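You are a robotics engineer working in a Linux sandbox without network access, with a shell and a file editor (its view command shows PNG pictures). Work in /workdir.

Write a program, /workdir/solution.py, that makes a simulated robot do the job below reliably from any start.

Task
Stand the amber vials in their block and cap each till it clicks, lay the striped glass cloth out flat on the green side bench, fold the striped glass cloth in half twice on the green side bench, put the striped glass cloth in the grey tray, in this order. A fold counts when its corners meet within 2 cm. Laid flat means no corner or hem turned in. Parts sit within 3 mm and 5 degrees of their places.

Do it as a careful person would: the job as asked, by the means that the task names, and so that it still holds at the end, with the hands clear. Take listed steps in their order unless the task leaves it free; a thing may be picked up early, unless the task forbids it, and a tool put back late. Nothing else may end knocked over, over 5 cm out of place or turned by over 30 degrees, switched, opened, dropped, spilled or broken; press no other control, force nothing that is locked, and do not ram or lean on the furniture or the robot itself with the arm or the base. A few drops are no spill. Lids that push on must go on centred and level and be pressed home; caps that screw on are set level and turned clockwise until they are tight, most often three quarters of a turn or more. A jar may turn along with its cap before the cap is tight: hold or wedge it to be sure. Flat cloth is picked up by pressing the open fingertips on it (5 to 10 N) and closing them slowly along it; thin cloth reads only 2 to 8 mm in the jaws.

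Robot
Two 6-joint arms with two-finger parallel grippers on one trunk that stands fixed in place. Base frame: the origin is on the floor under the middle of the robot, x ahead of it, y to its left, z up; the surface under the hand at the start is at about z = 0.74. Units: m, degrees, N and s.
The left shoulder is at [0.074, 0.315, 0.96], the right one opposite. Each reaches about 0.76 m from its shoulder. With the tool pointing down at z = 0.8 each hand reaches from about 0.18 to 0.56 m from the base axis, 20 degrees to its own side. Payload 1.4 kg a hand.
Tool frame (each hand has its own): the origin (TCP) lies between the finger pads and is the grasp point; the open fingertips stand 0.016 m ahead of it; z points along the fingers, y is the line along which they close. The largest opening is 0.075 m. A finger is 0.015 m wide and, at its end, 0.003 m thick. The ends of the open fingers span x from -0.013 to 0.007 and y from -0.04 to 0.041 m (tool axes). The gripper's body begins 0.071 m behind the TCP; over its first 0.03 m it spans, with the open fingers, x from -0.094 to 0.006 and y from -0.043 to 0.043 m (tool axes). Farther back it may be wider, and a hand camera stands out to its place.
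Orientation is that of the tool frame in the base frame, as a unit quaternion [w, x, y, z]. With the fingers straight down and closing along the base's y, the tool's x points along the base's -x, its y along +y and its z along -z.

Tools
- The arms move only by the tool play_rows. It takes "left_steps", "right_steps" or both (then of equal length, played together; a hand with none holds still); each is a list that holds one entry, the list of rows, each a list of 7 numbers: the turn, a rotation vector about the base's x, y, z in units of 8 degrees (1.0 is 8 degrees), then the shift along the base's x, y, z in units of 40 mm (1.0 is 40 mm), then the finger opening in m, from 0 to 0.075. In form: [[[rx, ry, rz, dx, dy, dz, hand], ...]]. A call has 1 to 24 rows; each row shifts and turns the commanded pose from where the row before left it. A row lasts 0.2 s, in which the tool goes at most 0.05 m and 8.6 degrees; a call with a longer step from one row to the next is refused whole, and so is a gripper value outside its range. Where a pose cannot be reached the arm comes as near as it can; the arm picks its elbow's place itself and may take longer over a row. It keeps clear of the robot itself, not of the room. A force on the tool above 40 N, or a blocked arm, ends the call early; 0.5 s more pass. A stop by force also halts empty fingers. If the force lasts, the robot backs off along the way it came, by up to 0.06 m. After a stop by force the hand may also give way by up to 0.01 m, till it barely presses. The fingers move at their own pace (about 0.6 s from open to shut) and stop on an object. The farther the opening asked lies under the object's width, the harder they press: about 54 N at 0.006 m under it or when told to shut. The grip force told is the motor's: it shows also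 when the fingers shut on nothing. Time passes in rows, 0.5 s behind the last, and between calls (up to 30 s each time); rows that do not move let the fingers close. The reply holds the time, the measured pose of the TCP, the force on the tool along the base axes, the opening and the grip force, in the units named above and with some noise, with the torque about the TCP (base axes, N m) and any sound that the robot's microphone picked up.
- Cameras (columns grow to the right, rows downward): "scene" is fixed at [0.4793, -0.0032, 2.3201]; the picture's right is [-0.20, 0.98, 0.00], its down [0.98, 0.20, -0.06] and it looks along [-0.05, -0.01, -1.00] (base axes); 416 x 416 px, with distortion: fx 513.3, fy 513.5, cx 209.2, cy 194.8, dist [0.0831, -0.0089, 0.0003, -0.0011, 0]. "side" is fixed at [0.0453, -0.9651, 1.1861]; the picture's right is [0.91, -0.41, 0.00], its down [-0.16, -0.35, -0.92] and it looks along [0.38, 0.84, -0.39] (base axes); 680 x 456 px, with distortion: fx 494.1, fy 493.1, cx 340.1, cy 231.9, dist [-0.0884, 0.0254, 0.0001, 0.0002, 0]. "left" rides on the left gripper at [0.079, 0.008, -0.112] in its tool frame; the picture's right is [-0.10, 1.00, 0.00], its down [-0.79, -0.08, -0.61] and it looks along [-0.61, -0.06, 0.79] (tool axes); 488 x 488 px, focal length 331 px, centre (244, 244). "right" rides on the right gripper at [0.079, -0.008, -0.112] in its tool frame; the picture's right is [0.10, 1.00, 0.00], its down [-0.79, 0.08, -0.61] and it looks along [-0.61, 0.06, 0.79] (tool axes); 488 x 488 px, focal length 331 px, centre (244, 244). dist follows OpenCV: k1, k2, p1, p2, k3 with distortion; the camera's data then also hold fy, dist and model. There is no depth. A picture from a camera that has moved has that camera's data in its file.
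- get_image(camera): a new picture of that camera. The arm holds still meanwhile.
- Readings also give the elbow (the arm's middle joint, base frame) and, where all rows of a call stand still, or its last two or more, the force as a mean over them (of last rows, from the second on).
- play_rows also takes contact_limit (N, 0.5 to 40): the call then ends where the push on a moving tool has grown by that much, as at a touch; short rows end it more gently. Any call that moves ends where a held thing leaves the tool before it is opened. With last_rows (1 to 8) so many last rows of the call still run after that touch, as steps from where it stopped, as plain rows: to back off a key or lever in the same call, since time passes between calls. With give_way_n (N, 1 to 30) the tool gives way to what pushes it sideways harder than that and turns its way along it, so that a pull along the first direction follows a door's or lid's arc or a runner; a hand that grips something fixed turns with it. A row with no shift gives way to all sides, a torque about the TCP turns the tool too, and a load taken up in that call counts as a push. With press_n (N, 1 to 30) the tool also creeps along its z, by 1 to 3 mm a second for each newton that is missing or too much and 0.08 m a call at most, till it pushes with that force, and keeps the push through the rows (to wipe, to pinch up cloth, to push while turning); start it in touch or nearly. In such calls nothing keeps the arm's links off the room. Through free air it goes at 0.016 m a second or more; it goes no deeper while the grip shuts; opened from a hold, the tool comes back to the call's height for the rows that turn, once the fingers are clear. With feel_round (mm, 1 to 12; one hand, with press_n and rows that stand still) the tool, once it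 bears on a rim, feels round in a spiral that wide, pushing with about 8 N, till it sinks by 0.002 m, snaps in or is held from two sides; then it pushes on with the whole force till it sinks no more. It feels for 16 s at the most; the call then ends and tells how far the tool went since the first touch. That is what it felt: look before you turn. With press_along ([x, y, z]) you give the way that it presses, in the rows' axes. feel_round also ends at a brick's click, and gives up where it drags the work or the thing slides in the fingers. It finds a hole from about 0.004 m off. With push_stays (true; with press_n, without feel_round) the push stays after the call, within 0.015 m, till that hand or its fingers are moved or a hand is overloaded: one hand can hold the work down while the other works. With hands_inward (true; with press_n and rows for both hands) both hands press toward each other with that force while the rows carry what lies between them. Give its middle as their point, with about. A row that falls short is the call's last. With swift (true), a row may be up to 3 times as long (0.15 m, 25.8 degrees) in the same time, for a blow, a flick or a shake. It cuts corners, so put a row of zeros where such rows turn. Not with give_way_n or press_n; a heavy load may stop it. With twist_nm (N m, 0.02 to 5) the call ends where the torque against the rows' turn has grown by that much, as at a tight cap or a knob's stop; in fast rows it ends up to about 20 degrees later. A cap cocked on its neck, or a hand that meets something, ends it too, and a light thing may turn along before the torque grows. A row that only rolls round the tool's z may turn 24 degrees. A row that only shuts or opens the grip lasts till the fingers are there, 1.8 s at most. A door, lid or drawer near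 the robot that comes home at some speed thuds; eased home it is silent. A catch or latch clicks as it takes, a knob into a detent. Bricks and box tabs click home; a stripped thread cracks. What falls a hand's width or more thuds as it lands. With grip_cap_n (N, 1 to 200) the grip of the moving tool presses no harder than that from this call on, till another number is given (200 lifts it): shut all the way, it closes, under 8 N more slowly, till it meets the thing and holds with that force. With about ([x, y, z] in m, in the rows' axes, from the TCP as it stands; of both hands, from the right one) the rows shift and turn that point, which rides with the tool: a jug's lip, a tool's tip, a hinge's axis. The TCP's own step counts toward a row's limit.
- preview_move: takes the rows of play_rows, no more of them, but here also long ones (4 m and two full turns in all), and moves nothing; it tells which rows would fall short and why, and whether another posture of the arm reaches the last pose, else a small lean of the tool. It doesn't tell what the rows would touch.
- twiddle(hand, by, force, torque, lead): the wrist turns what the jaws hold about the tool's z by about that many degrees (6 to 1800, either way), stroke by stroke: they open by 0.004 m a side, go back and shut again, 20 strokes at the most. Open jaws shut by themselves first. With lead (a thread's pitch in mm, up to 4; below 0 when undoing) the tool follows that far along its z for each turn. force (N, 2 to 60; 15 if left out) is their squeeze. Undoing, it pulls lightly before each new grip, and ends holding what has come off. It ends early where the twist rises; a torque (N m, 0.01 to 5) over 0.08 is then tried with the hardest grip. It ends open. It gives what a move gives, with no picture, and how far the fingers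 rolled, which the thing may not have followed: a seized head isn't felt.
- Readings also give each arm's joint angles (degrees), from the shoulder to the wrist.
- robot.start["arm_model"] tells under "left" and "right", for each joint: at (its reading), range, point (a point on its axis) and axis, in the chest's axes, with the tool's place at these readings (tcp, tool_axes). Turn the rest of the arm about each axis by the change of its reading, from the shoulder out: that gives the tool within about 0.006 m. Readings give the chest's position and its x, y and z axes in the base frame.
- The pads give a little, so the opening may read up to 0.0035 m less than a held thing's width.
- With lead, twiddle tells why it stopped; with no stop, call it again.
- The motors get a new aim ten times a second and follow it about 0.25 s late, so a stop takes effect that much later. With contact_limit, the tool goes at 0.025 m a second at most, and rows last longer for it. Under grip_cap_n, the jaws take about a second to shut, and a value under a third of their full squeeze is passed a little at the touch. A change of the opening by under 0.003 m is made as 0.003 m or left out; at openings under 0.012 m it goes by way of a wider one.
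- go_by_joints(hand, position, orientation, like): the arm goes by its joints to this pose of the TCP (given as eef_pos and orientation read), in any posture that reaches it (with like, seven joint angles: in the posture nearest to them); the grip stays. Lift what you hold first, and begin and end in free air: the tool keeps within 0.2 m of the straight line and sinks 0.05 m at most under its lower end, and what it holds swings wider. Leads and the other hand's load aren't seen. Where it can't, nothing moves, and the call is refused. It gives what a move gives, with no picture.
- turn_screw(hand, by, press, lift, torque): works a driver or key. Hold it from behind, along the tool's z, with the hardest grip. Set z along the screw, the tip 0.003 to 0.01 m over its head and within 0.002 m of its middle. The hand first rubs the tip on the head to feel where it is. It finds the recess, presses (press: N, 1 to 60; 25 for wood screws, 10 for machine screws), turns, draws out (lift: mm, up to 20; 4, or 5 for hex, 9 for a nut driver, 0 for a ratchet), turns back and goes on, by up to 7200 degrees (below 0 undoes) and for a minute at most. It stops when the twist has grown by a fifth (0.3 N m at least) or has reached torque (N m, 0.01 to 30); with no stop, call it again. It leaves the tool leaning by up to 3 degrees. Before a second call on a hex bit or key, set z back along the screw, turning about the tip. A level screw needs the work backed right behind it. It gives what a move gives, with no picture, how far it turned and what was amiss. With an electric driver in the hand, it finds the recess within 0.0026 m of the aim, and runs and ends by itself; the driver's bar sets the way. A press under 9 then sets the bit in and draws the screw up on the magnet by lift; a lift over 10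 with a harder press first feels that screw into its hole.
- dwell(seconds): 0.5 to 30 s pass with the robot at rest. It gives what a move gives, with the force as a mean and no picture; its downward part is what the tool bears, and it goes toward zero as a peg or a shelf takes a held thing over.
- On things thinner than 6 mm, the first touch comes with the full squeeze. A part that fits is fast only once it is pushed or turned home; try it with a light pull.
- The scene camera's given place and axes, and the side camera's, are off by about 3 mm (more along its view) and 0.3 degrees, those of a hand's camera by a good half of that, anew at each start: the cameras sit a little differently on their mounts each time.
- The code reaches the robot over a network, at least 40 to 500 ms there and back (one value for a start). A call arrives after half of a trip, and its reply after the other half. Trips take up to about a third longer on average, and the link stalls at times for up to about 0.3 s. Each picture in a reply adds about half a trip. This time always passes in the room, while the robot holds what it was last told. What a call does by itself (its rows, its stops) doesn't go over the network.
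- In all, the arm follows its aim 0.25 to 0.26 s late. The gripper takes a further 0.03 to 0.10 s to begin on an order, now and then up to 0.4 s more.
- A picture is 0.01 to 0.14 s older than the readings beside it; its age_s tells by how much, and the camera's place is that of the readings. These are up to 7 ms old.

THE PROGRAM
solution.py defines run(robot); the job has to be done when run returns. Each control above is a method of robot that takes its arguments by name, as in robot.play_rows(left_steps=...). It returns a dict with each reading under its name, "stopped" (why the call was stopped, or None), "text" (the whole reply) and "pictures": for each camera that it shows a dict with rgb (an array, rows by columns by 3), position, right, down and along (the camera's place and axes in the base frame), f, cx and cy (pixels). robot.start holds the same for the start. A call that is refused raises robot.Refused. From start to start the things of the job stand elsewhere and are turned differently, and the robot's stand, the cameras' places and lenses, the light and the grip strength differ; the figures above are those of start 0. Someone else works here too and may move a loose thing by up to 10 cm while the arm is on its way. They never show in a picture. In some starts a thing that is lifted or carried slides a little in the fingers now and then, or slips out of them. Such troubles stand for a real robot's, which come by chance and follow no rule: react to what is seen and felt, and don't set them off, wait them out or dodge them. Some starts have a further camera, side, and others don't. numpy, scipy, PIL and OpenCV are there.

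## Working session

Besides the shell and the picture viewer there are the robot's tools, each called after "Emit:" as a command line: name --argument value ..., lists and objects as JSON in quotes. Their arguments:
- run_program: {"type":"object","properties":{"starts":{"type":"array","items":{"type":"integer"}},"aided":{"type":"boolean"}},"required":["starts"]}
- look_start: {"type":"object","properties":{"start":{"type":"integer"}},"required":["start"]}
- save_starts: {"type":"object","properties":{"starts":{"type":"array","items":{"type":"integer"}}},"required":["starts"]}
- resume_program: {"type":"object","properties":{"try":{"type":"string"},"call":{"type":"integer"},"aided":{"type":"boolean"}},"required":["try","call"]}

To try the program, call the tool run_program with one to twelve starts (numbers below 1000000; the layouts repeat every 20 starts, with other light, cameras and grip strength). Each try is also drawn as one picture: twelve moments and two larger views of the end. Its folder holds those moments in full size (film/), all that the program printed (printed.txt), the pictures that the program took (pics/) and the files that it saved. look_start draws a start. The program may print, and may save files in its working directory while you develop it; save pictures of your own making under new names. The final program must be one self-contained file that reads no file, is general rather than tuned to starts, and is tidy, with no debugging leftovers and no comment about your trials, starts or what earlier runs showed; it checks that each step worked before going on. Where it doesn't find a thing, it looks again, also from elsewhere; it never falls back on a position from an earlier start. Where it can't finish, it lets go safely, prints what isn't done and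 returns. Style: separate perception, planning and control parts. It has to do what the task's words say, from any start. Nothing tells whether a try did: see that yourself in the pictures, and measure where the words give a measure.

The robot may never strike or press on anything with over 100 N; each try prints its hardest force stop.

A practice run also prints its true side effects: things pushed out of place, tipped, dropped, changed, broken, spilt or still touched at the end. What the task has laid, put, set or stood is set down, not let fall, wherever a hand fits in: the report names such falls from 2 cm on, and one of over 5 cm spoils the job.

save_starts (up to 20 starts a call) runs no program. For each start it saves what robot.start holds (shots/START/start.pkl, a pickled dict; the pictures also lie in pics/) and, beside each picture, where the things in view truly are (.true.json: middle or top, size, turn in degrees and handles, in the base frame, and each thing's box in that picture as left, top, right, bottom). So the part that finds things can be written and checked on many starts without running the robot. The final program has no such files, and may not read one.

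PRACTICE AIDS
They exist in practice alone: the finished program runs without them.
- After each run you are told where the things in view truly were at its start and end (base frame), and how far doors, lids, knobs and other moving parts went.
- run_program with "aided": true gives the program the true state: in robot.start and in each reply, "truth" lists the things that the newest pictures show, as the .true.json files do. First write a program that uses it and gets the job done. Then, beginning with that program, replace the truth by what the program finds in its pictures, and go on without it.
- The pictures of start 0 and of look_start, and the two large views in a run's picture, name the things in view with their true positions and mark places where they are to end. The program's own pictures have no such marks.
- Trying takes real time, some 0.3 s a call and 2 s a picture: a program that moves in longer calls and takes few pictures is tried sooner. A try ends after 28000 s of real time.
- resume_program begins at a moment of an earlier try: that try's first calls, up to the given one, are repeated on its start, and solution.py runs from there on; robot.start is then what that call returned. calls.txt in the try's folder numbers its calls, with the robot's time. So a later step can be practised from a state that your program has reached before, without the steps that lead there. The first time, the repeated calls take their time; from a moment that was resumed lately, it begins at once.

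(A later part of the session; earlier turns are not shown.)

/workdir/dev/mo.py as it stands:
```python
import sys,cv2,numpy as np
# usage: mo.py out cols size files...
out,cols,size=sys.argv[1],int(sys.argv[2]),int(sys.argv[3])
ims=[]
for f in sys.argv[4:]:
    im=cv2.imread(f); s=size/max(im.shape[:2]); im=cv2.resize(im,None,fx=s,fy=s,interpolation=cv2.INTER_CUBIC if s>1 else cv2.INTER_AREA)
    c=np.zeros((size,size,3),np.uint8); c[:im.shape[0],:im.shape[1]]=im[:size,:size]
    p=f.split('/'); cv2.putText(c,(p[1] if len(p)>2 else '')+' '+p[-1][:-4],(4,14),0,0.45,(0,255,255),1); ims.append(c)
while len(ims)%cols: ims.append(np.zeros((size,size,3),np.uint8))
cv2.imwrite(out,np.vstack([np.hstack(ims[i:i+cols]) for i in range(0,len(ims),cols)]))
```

View /tmp/a.png

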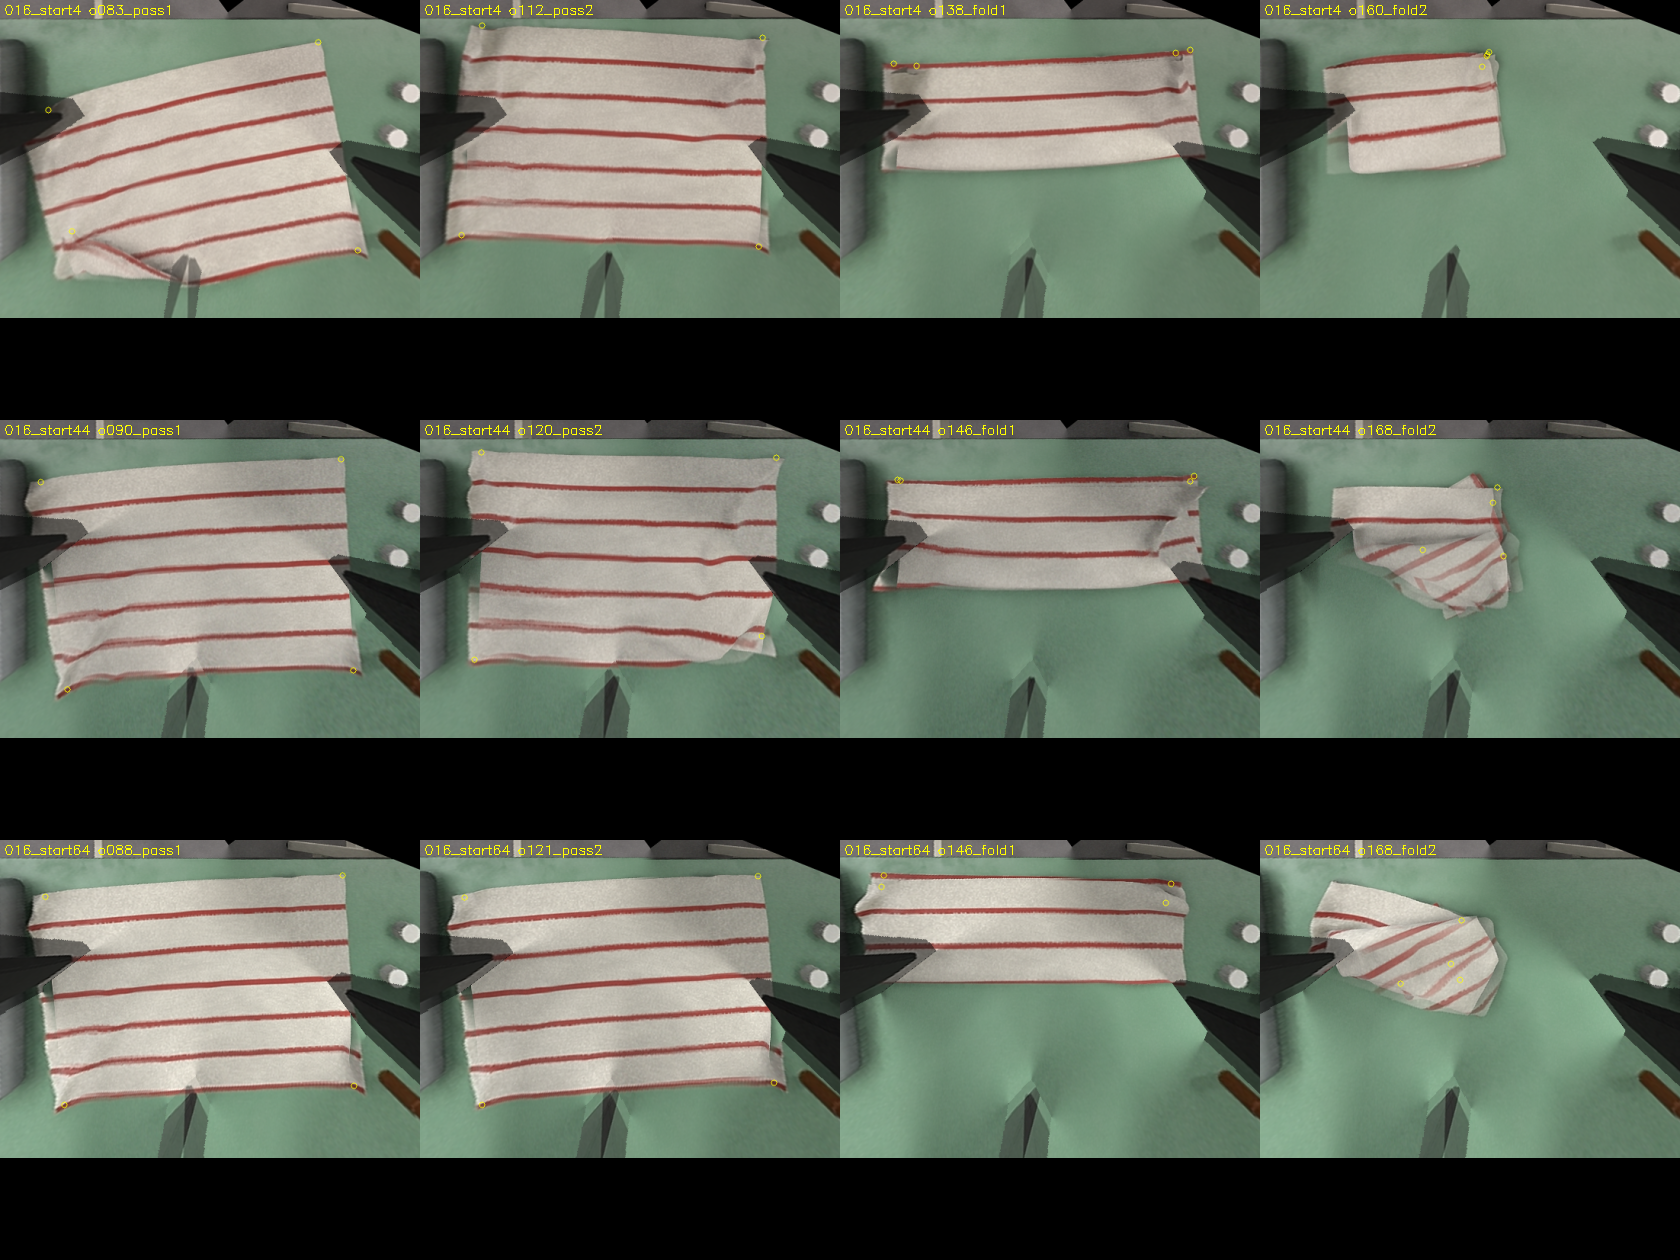

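```bash
cd /workdir; for s in 24 64; do cat runs/016_start$s/note.txt | cut -c1-200; done; ls runs/016_start4/pics | grep png | tr '\n' ' '
```

```text
survey [0.94 0.96 0.99 0.88 1.   0.98 0.91 0.88 0.94 0.92] [0.4407 0.3294 0.0021] [ 0.4294 -0.4761 -0.0136] 0.24113926957061452 [-0.74  0.71]
start # 29 t 30.4 [[581, -15, 741], [501, -100, 746], [477, 11, 805], [438, 166, 745]] 0.25 top 0.805 [0.0751, 0.0751]
  pressed ('left', array([ 0.7021, -0.4367,  1.8429]), array([2. , 0.1, 7.4]))
  shut ('left', array([-0.16  , -2.089 ,  1.6903]), 0.0)
  lifted ('left', 0.0)
tail # 39 t 49.8 [[581, -16, 741], [501, -100, 746], [478, 12, 801], [436, 175, 749]] 0.26 top 0.803 [0.0, 0.0751]
  pressed ('right', array([-0.0155, -1.1998,  3.5235]), array([2.9, 0.5, 9.2]))
  shut ('right', array([-2.6988,  3.4574,  3.1011]), 0.0)
  lifted ('right', 0.0)
diag # 47 t 66.6 [[586, -15, 741], [509, -112, 741], [476, -5, 791], [436, 175, 749]] 0.27 top 0.803 [0.0, 0.0]
  taut 0.5800000000000001 0.5822906812393316
stretched # 58 t 78.7 [[586, -15, 741], [509, -112, 741], [476, -5, 791], [436, 175, 749]] 0.27 top 0.803 [0.0, 0.0]
triangle # 65 t 89.2 [[586, -15, 741], [509, -112, 741], [476, -5, 791], [436, 175, 749]] 0.27 top 0.803 [0.0, 0.0751]
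  pressed ('right', array([2.9601, 0.5072, 3.4226]), array([ 0.7, -0.9,  9.4]))
  shut ('right', array([3.3482, 3.3406, 3.2585]), 0.0031)
  lifted ('right', 0.0031)
  taut 0.49000000000000016 0.4889442125152206
stretched # 84 t 115.3 [[391, -373, 1052], [416, -360, 944], [412, -336, 747], [532, -186, 748]] 0.19 top 1.118 [0.0, 0.0031]
pass1 # 93 t 133.1 [[583, -386, 767], [429, -338, 780], [443, -327, 742], [533, -276, 746]] 0.21 top 0.792 [0.0751, 0.0751]
   #94 t=135.9 play_rows {'left hand out of reach, approached as far as the arm can': 'row 5 (row 5: the arm would meet the other arm; short by 0.022 m and 3.0 degrees)', 'right hand out of reach, app
Traceback (most recent call last):
  File "solution.py", line 1556, in run
    try: go(R)
         ~~^^^
  File "solution.py", line 1578, in go
    F.pinch(P,wide); x.corners('pinched',HANDS); w=norm(P['left'][:2]-P['right'][:2])
    ~~~~~~~^^^^^^^^
  File "solution.py", line 1129, in pinch
    self.carry({h: place + (0, 0, 0.06, 0) for h, place in places.items()}, speed=0.22, jaws=wide)
    ~~~~~~~~~~^^^^^^^^^^^^^^^^^^^^^^^^^^^^^^^^^^^^^^^^^^^^^^^^^^^^^^^^^^^^^^^^^^^^^^^^^^^^^^^^^^^^
  File "solution.py", line 1124, in carry
    raise Trouble("the hands were stopped: " + stopped)
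<run_path>.Trouble: the hands were stopped: left hand out of reach, approached as far as the arm can

real time 197.5771119594574
survey [0.93 1.   0.98 0.93 1.   0.98 0.93 0.89 0.95 0.92] [0.4403 0.3298 0.0017] [ 0.4286 -0.4761 -0.0131] 0.24043952393447515 [-0.77  0.66]
start # 29 t 28.3 [[581, -15, 741], [501, -100, 746], [477, 11, 805], [438, 166, 745]] 0.25 top 0.805 [0.075, 0.075]
  pressed ('left', array([0.0122, 1.422 , 1.7049]), array([1.2, 0.2, 5.5]))
  shut ('left', array([-1.116 ,  0.2456,  1.7285]), 0.0013)
  lifted ('left', 0.0013)
tail # 38 t 46.7 [[446, 28, 741], [477, -216, 741], [362, 129, 741], [432, 159, 1014]] 0.29 top 1.014 [0.0013, 0.075]
  pressed ('right', array([-0.6186, -0.2722,  1.3964]), array([ 0.8, -0.3,  5.2]))
  shut ('right', array([-1.0814,  1.246 ,  1.4073]), 0.0023)
  lifted ('right', 0.0023)
diag # 46 t 57.8 [[446, 28, 741], [473, -197, 749], [362, 129, 741], [431, 159, 1013]] 0.28 top 1.013 [0.0013, 0.0023]
  taut 0.5800000000000001 0.5617009769883534
stretched # 57 t 68.9 [[495, -195, 836], [475, -366, 1040], [439, 3, 804], [455, 184, 1073]] 0.26 top 1.073 [0.0013, 0.0022]
triangle # 64 t 84.1 [[512, -168, 741], [236, -335, 741], [460, 14, 745], [285, 188, 823]] 0.57 top 0.823 [0.0013, 0.075]
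  pressed ('right', array([-1.3854, -0.358 ,  1.4795]), array([-1.7, -1. ,  7.6]))
  shut ('right', array([-1.4232,  0.2591,  1.7026]), 0.0022)
  lifted ('right', 0.0022)
  taut 0.4500000000000001 0.42557883556690146
stretched # 79 t 104.2 [[471, -292, 1115], [434, -332, 812], [401, 128, 786], [432, 114, 1116]] 0.13 top 1.12 [0.0013, 0.0022]
pass1 # 88 t 117.2 [[628, -312, 741], [300, -343, 741], [266, 125, 741], [598, 144, 753]] 0.98 top 0.754 [0.0744, 0.0749]
  pressed ('left', array([-0.058 , -0.2729,  3.4909]), array([ 0.2, -0.2,  8.4])) ('right', array([-2.0208,  1.9264, 11.3005]), array([-1. ,  2.6, 17.2]))
  shut ('left', array([-1.1614, -1.8867,  3.4169]), 0.0) ('right', array([0.4069, 1.0531, 0.2453]), 0.0)
  lifted ('left', 0.0) ('right', 0.0)
pinched # 97 t 136.1 [[627, -316, 741], [301, -344, 742], [268, 118, 741], [593, 144, 753]] 0.98 top 0.754 [0.0, 0.0]
  taut 0.4984921491463875 0.49833248097625304
hang # 109 t 148.7 [[627, -316, 741], [301, -344, 742], [268, 118, 741], [593, 144, 753]] 0.98 top 0.754 [0.0, 0.0]
laid # 112 t 153.7 [[627, -316, 741], [301, -344, 742], [268, 118, 741], [593, 144, 753]] 0.98 top 0.754 [0.0, 0.0]
pass2 # 121 t 161.6 [[627, -316, 741], [301, -344, 742], [268, 118, 741], [593, 144, 753]] 0.98 top 0.754 [0.075, 0.075]
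  pressed ('left', array([-2.2809,  1.1143,  3.3493]), array([0.6, 0.7, 8.1])) ('right', array([-0.1914, -1.1569,  2.8421]), array([0. , 1.7, 8.1]))
  shut ('left', array([-1.7247, -3.2523,  3.5567]), 0.002) ('right', array([-1.2722,  3.0098,  0.4074]), 0.0021)
  lifted ('left', 0.002) ('right', 0.0022)
hang # 130 t 183.3 [[301, -328, 811], [268, -303, 1079], [268, 127, 1087], [247, 132, 792]] 0.12 top 1.104 [0.002, 0.0021]
half # 133 t 186.6 [[294, -331, 747], [451, -300, 882], [457, 127, 888], [282, 108, 741]] 0.57 top 0.905 [0.002, 0.0021]
met # 137 t 190.1 [[267, -344, 747], [301, -328, 751], [316, 100, 759], [280, 107, 741]] 0.49 top 0.778 [0.002, 0.0021]
fold1 # 146 t 198.1 [[266, -345, 742], [284, -349, 742], [309, 99, 743], [280, 107, 741]] 0.51 top 0.76 [0.0746, 0.0748]
  pressed ('right', array([-0.0935,  0.74  ,  2.1361]), array([-0.1, -0.7,  7.2]))
  shut ('right', array([-0.3976,  1.4728,  1.847 ]), 0.0018)
  lifted ('right', 0.0018)
mid # 156 t 214.9 [[413, -141, 741], [411, -155, 801], [338, -110, 788], [398, -88, 741]] 0.11 top 1.034 [0.0746, 0.0018]
laid # 160 t 219.8 [[437, -191, 752], [407, -113, 748], [337, -97, 741], [431, -99, 741]] 0.22 top 0.797 [0.0746, 0.0018]
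fold2 # 168 t 226.7 [[437, -192, 752], [406, -113, 749], [337, -97, 741], [431, -99, 741]] 0.23 top 0.796 [0.0746, 0.075]
real time 375.36152935028076
000_left.png 000_right.png 000_scene.png 000_side.png 002_left.png 003_right.png 004_scene.png 005_side.png 007_left.png 008_right.png 011_left.png 012_right.png 015_left.png 016_right.png 018_left.png 019_right.png 022_left.png 023_right.png 025_left.png 026_right.png 029_left.png 030_right.png 034_scene.png 047_scene.png 048_side.png 058_scene.png 063_scene.png 064_side.png 072_scene.png 090_scene.png 091_side.png 099_left.png 100_right.png 101_scene.png 110_scene.png 111_left.png 112_right.png 120_scene.png 121_side.png 123_scene.png 124_left.png 125_right.png 131_left.png 132_right.png 133_scene.png 144_scene.png 145_side.png 147_scene.png 148_side.png 149_left.png 151_scene.png 152_left.png 153_right.png 159_left.png 160_right.png 161_scene.png 172_scene.png 173_side.png 174_right.png 176_scene.png 177_right.png 182_left.png 183_right.png 184_scene.png 
```

```bash
cd /workdir/runs/016_start4/pics; python3 /workdir/dev/mo.py /tmp/a.png 4 488 111_left.png 112_right.png 124_left.png 125_right.png 149_left.png 152_left.png 153_right.png 174_right.png  064_side.png 121_side.png 148_side.png 173_side.png
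```

```text
(no output)
```

View /tmp/a.png

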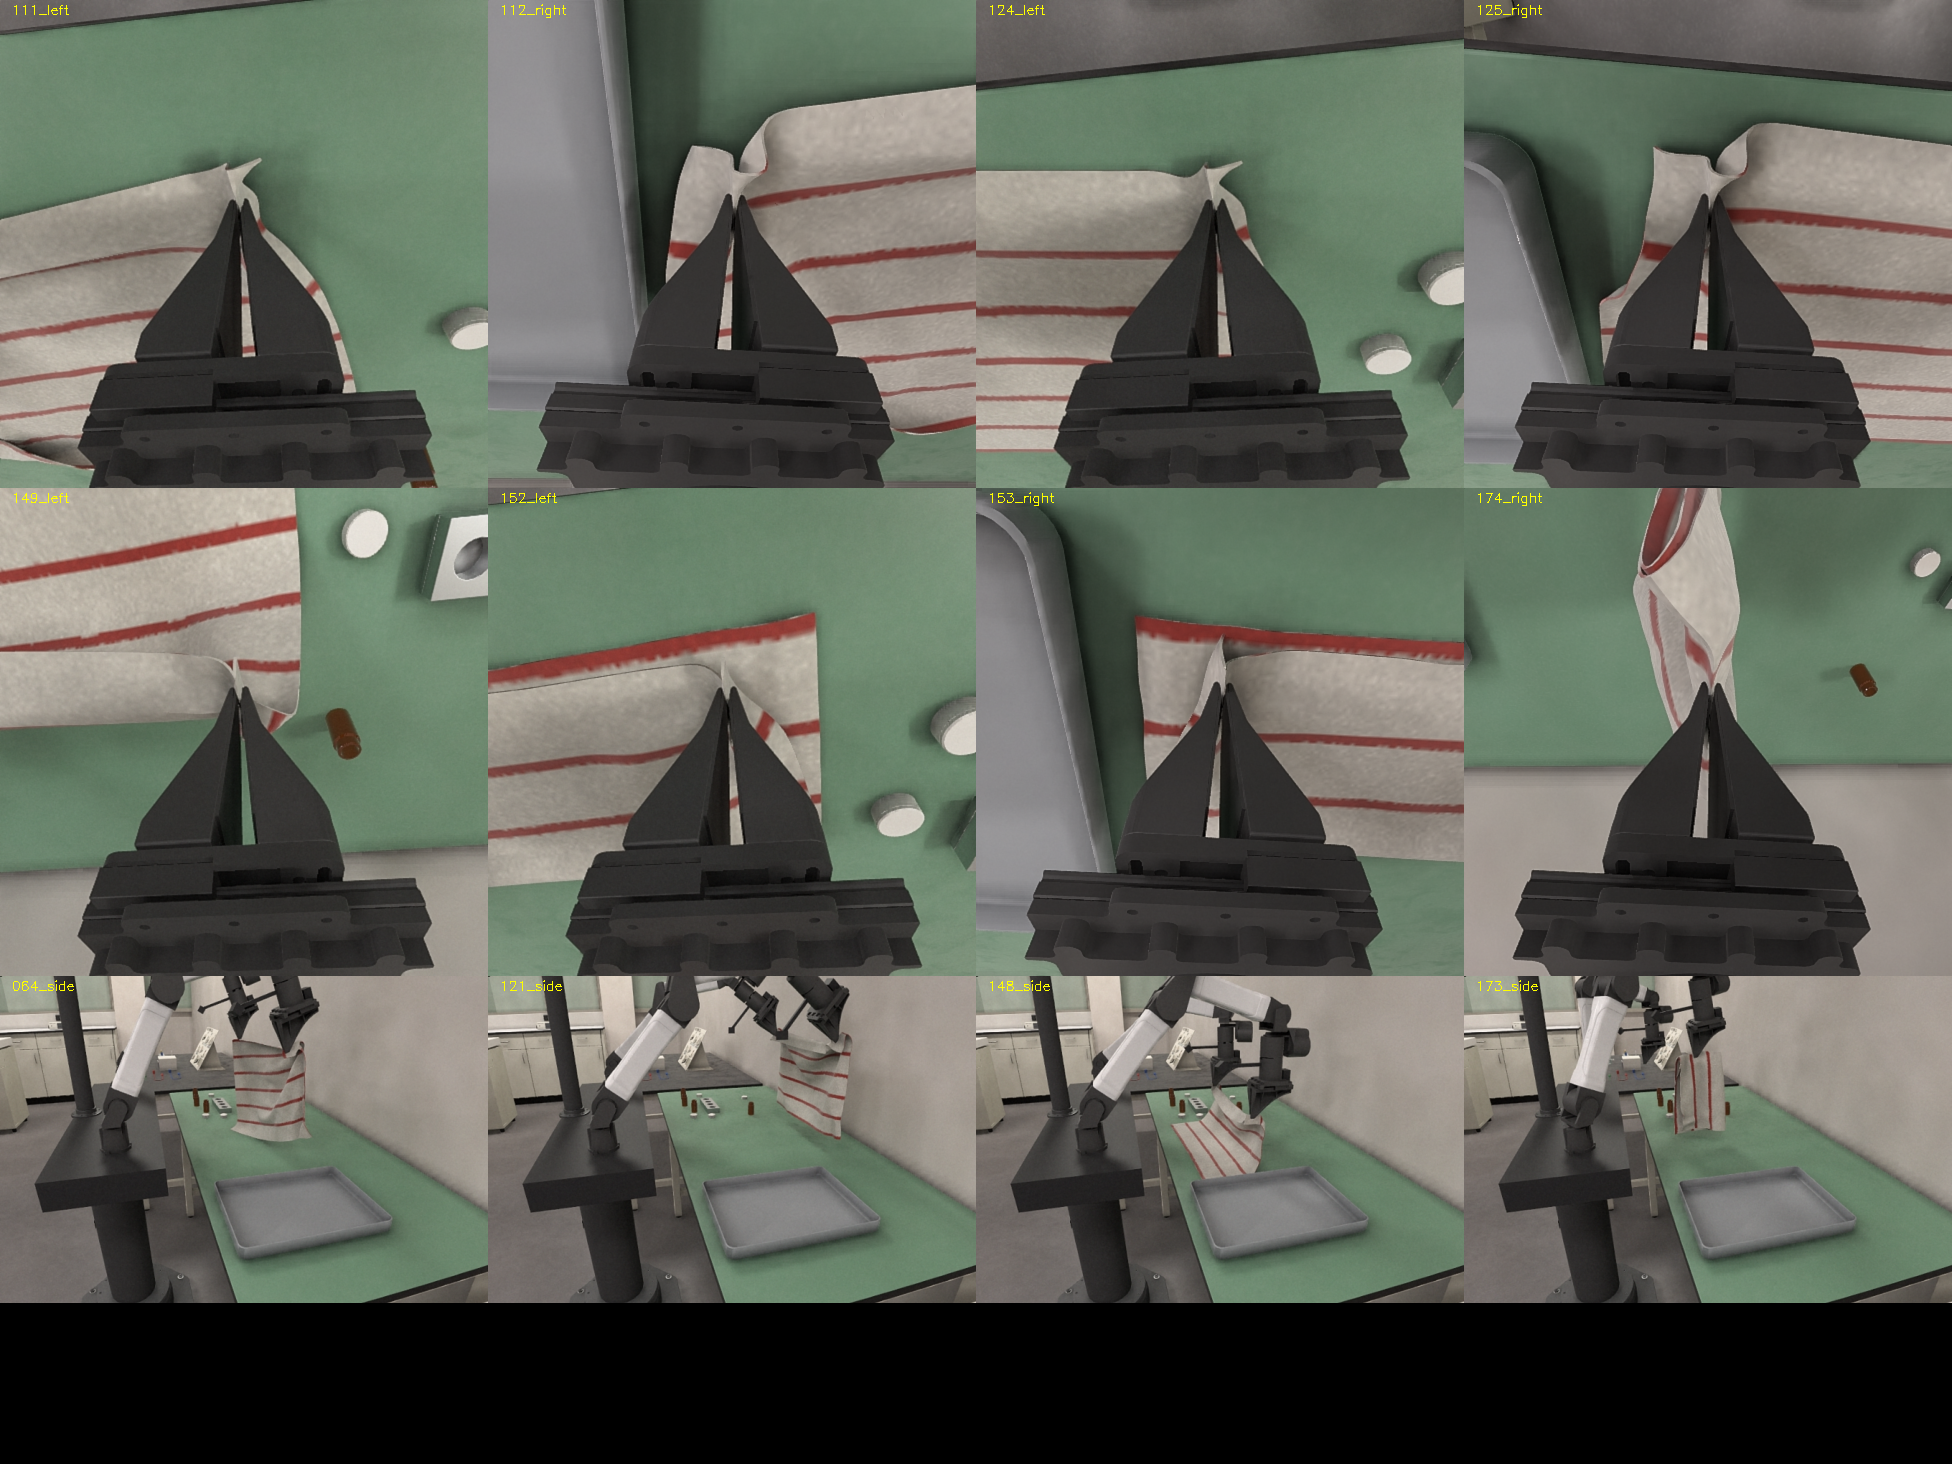

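```bash
cd /workdir; cat dev/rp.py; sed -n 1,110p src/e_job.py; grep -n "" runs/016_start44/calls.txt | sed -n 143,150p | cut -c1-150
```

```text
# replay helpers: W,R = replayed(rundir) gives a calibrated Workplace; R.view(n) gives the picture of call n
exec(open('/workdir/dev/lib.py').read())
for _f in sorted(glob.glob('/workdir/src/[a-e]_*.py')): exec(compile(open(_f).read(),_f,'exec'))
import time
QUIET=[True]
def note(*a):
    if not QUIET[0]: print(*a)
def dbg(*a,**k): pass
def truth_near(p): return ''
class Fake:
    class Refused(Exception): pass
    def __init__(s,d):
        s.d=d; s.L,P=loadpics(d); s.n=0; s.last={}; s.truths={}
        for i,c,p,last,t in P: s.L[i][2]['pictures'][c]=p; s.last[i]=last; s.truths[i]=t
        s.start=s.L[0][2]
    def __getattr__(s,name):
        def f(**k):
            s.n+=1; assert s.L[s.n][0]==name,(s.n,name,s.L[s.n][0]); return s.L[s.n][2]
        return f
    def view(s,n,models,**o):
        (c,p),=s.L[n][2]['pictures'].items()
        return HandView(p,models[c],s.last[n][c+'_opening'],**o) if c in HANDS else View(p)
    def views(s,models,cams=HANDS,first=1,**o):
        for n in range(first,len(s.L)):
            if s.L[n][0]=='get_image' and s.L[n][1]['camera'] in cams: yield n,s.view(n,models,**o)
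def replayed(d,fresh=False):
    R=Fake(d); f=d+'/W.pkl'
    W=Workplace(R)
    if os.path.exists(f) and not fresh:
        W.arms.robot=None; st=pickle.load(open(f,'rb')); W.__dict__.update(st); W.arms.robot=R
    else:
        W.calibrate(); W.arms.robot=None; pickle.dump(W.__dict__,open(f,'wb')); W.arms.robot=R
    return W,R
def dots(im,px,col,r=1):
    for q in px: cv2.circle(im,tuple(int(round(a)) for a in np.clip(q,-99,1999)),r,col,-1)


# =====================================================================================================
# The job: getting to know the bench
# =====================================================================================================

CRUISE = BENCH_Z + 0.085


class Workplace:
    """The arms, and what is known of the bench."""

    def __init__(self, robot):
        self.arms = Arms(robot)
        self.models, self.survey, self.fixed_views = self.arms.model, None, []
        self.fixed_cameras = [name for name in ("scene", "side") if name in robot.start["pictures"]]

    def look(self, poses):
        poses = {hand: pose for hand, pose in poses.items() if pose is not None}
        if poses:
            self.arms.through([poses], speed=0.22)
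        return [self.arms.picture(hand) for hand in poses]

    def lookouts(self, outward=45, heading=45):
        return {hand: lookout(self.models[hand], outward, heading) for hand in HANDS}

    def find_landmarks(self, survey):
        views = self.fixed_views = [self.arms.picture(name) for name in self.fixed_cameras]
        for edge in map(find_bench_edge, views):
            if survey.bench.pose is None and edge is not None:
                survey.bench.put((edge, 0.0, 0.0))
        for mark, shape in ((survey.block, (BLOCK_SIZE, BLOCK_TOP, range(-30, 31, 10))),
                            (survey.tray, (TRAY_SIZE, TRAY_TOP - 0.01, range(-45, 46, 5)))):
            (score, pose), view = max(((find_box(view, *shape), view) for view in views), key=lambda match: match[0][0])
            if mark.pose is None and score > 0.6:
                mark.put(pose)
                mark.follow(view, (3, 2))
                mark.put(mark.pose)

    def take_survey(self):
        """Finds the landmarks, and the arms' errors from pictures of them. Tells whether all pictures agree."""
        survey = Survey(self.models)
        for outward, heading in ((45, 45), (0, 0), (-25, -35), (80, 80)):
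            if outward < 80 or len(survey.landmarks()) < 3:
                survey.views += self.look(self.lookouts(outward, heading))
            if len(survey.landmarks()) < 3:
                self.find_landmarks(survey)
        if len(survey.landmarks()) < 3:
            return False
        block, tray, close = at_height(survey.block.pose, BLOCK_TOP), at_height(survey.tray.pose, TRAY_TOP), []
        for turn, tilt, distance in ((0, -8, 0.26), (50, 5, 0.25), (0, 30, 0.28), (-50, 5, 0.25), (0, 5, 0.33)):
            close += self.look({"left": gaze(self.models["left"], block, distance, turn, tilt),
                                "right": gaze(self.models["right"], tray, distance + 0.13, -turn, tilt, 140)})
        survey.views += close
        for hand in HANDS:
            self.models[hand].errors[:] = ArmModel.USUAL
            survey.tips[hand] = find_fingertips(survey.views_of(hand))
            survey.align_wrist(hand)
        survey.adjust((18, 14, 10, 10, 6, 4, 3))
        survey.ends = find_bench_ends(survey.views + self.fixed_views, survey.bench.pose[0])
        self.survey, self.arms.goal = survey, {hand: self.arms.pose(hand) for hand in HANDS}
        shares = [(survey.block if view.model is self.models["left"] else survey.tray).agreement(view) for view in close]
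        note("survey", np.round(shares, 2), survey.block.pose, survey.tray.pose, survey.bench.pose[0], survey.ends)
        return min(shares) > 0.3

    def calibrate(self):
        if not any(self.take_survey() for _ in range(3)) and self.survey is None:
            raise Trouble("the bench, the block or the tray was not found")
        self.arms.through([{"right": self.lookouts()["right"]}])


# =====================================================================================================
# The job: vials and caps
# =====================================================================================================

HOLE_FLOOR, CAP_OVERLAP = BLOCK_TOP - 0.016, 0.010
HOLES = range(4)


class VialWork:
    """Stands the vials in the block and caps them."""

    def __init__(self, place):
        self.arms, self.survey, self.block = place.arms, place.survey, place.survey.block
        self.hand, self.model, self.parts = "left", place.models["left"], Parts(place.survey)
        self.filled, self.unclicked, self.held = {VIAL: set(), CAP: set()}, set(), None
        self.heap = heap_posts(self.survey.views + place.fixed_views, self.survey)
        for view in self.survey.views:
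            self.parts.notice(view)

    def seat(self, kind, number):
        """Where the foot of a part is to end."""
        z = HOLE_FLOOR + (VIAL.height - CAP_OVERLAP if kind is CAP else 0.0)
        return self.block.placed(at_height(hole_centres()[number], z))

    def room(self, but=None):
        slab = self.block.placed([(x, y, 0) for x in np.linspace(-0.019, 0.019, 4) for y in np.linspace(-0.079, 0.079, 14)])
        posts = [(x, y, 0.009, BLOCK_TOP) for x, y, _ in slab] + self.heap + self.parts.posts(but)
        posts += [(x, y, 0.008, TRAY_TOP) for x, y, _ in self.survey.tray.placed(rectangle(TRAY_SIZE, 0, 0.02, 0)[0])]
        posts += [(*self.seat(kind, number)[:2], kind.radius, self.seat(kind, number)[2] + kind.height)
                  for kind, numbers in self.filled.items() for number in numbers if number != but]
        return Room(posts, self.survey)

    def across(self):
        return float(np.degrees(self.block.pose[2]))

    def travel(self, p, R, jaws=None, grip=None):
        """Goes up, over and down to a pose, high enough for the hand and what it holds."""
        arms, hand = self.arms, self.hand
        (start, axes), cloud = arms.goal[hand], hand_cloud(self.model, OPEN)
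143:143 201.4 s play_rows
144:144 201.6 s get_image
145:145 201.9 s get_image
146:146 202.2 s get_image
147:147 205.1 s play_rows
148:148 207.7 s play_rows
149:149 209.0 s play_rows
150:150 209.9 s play_rows
```

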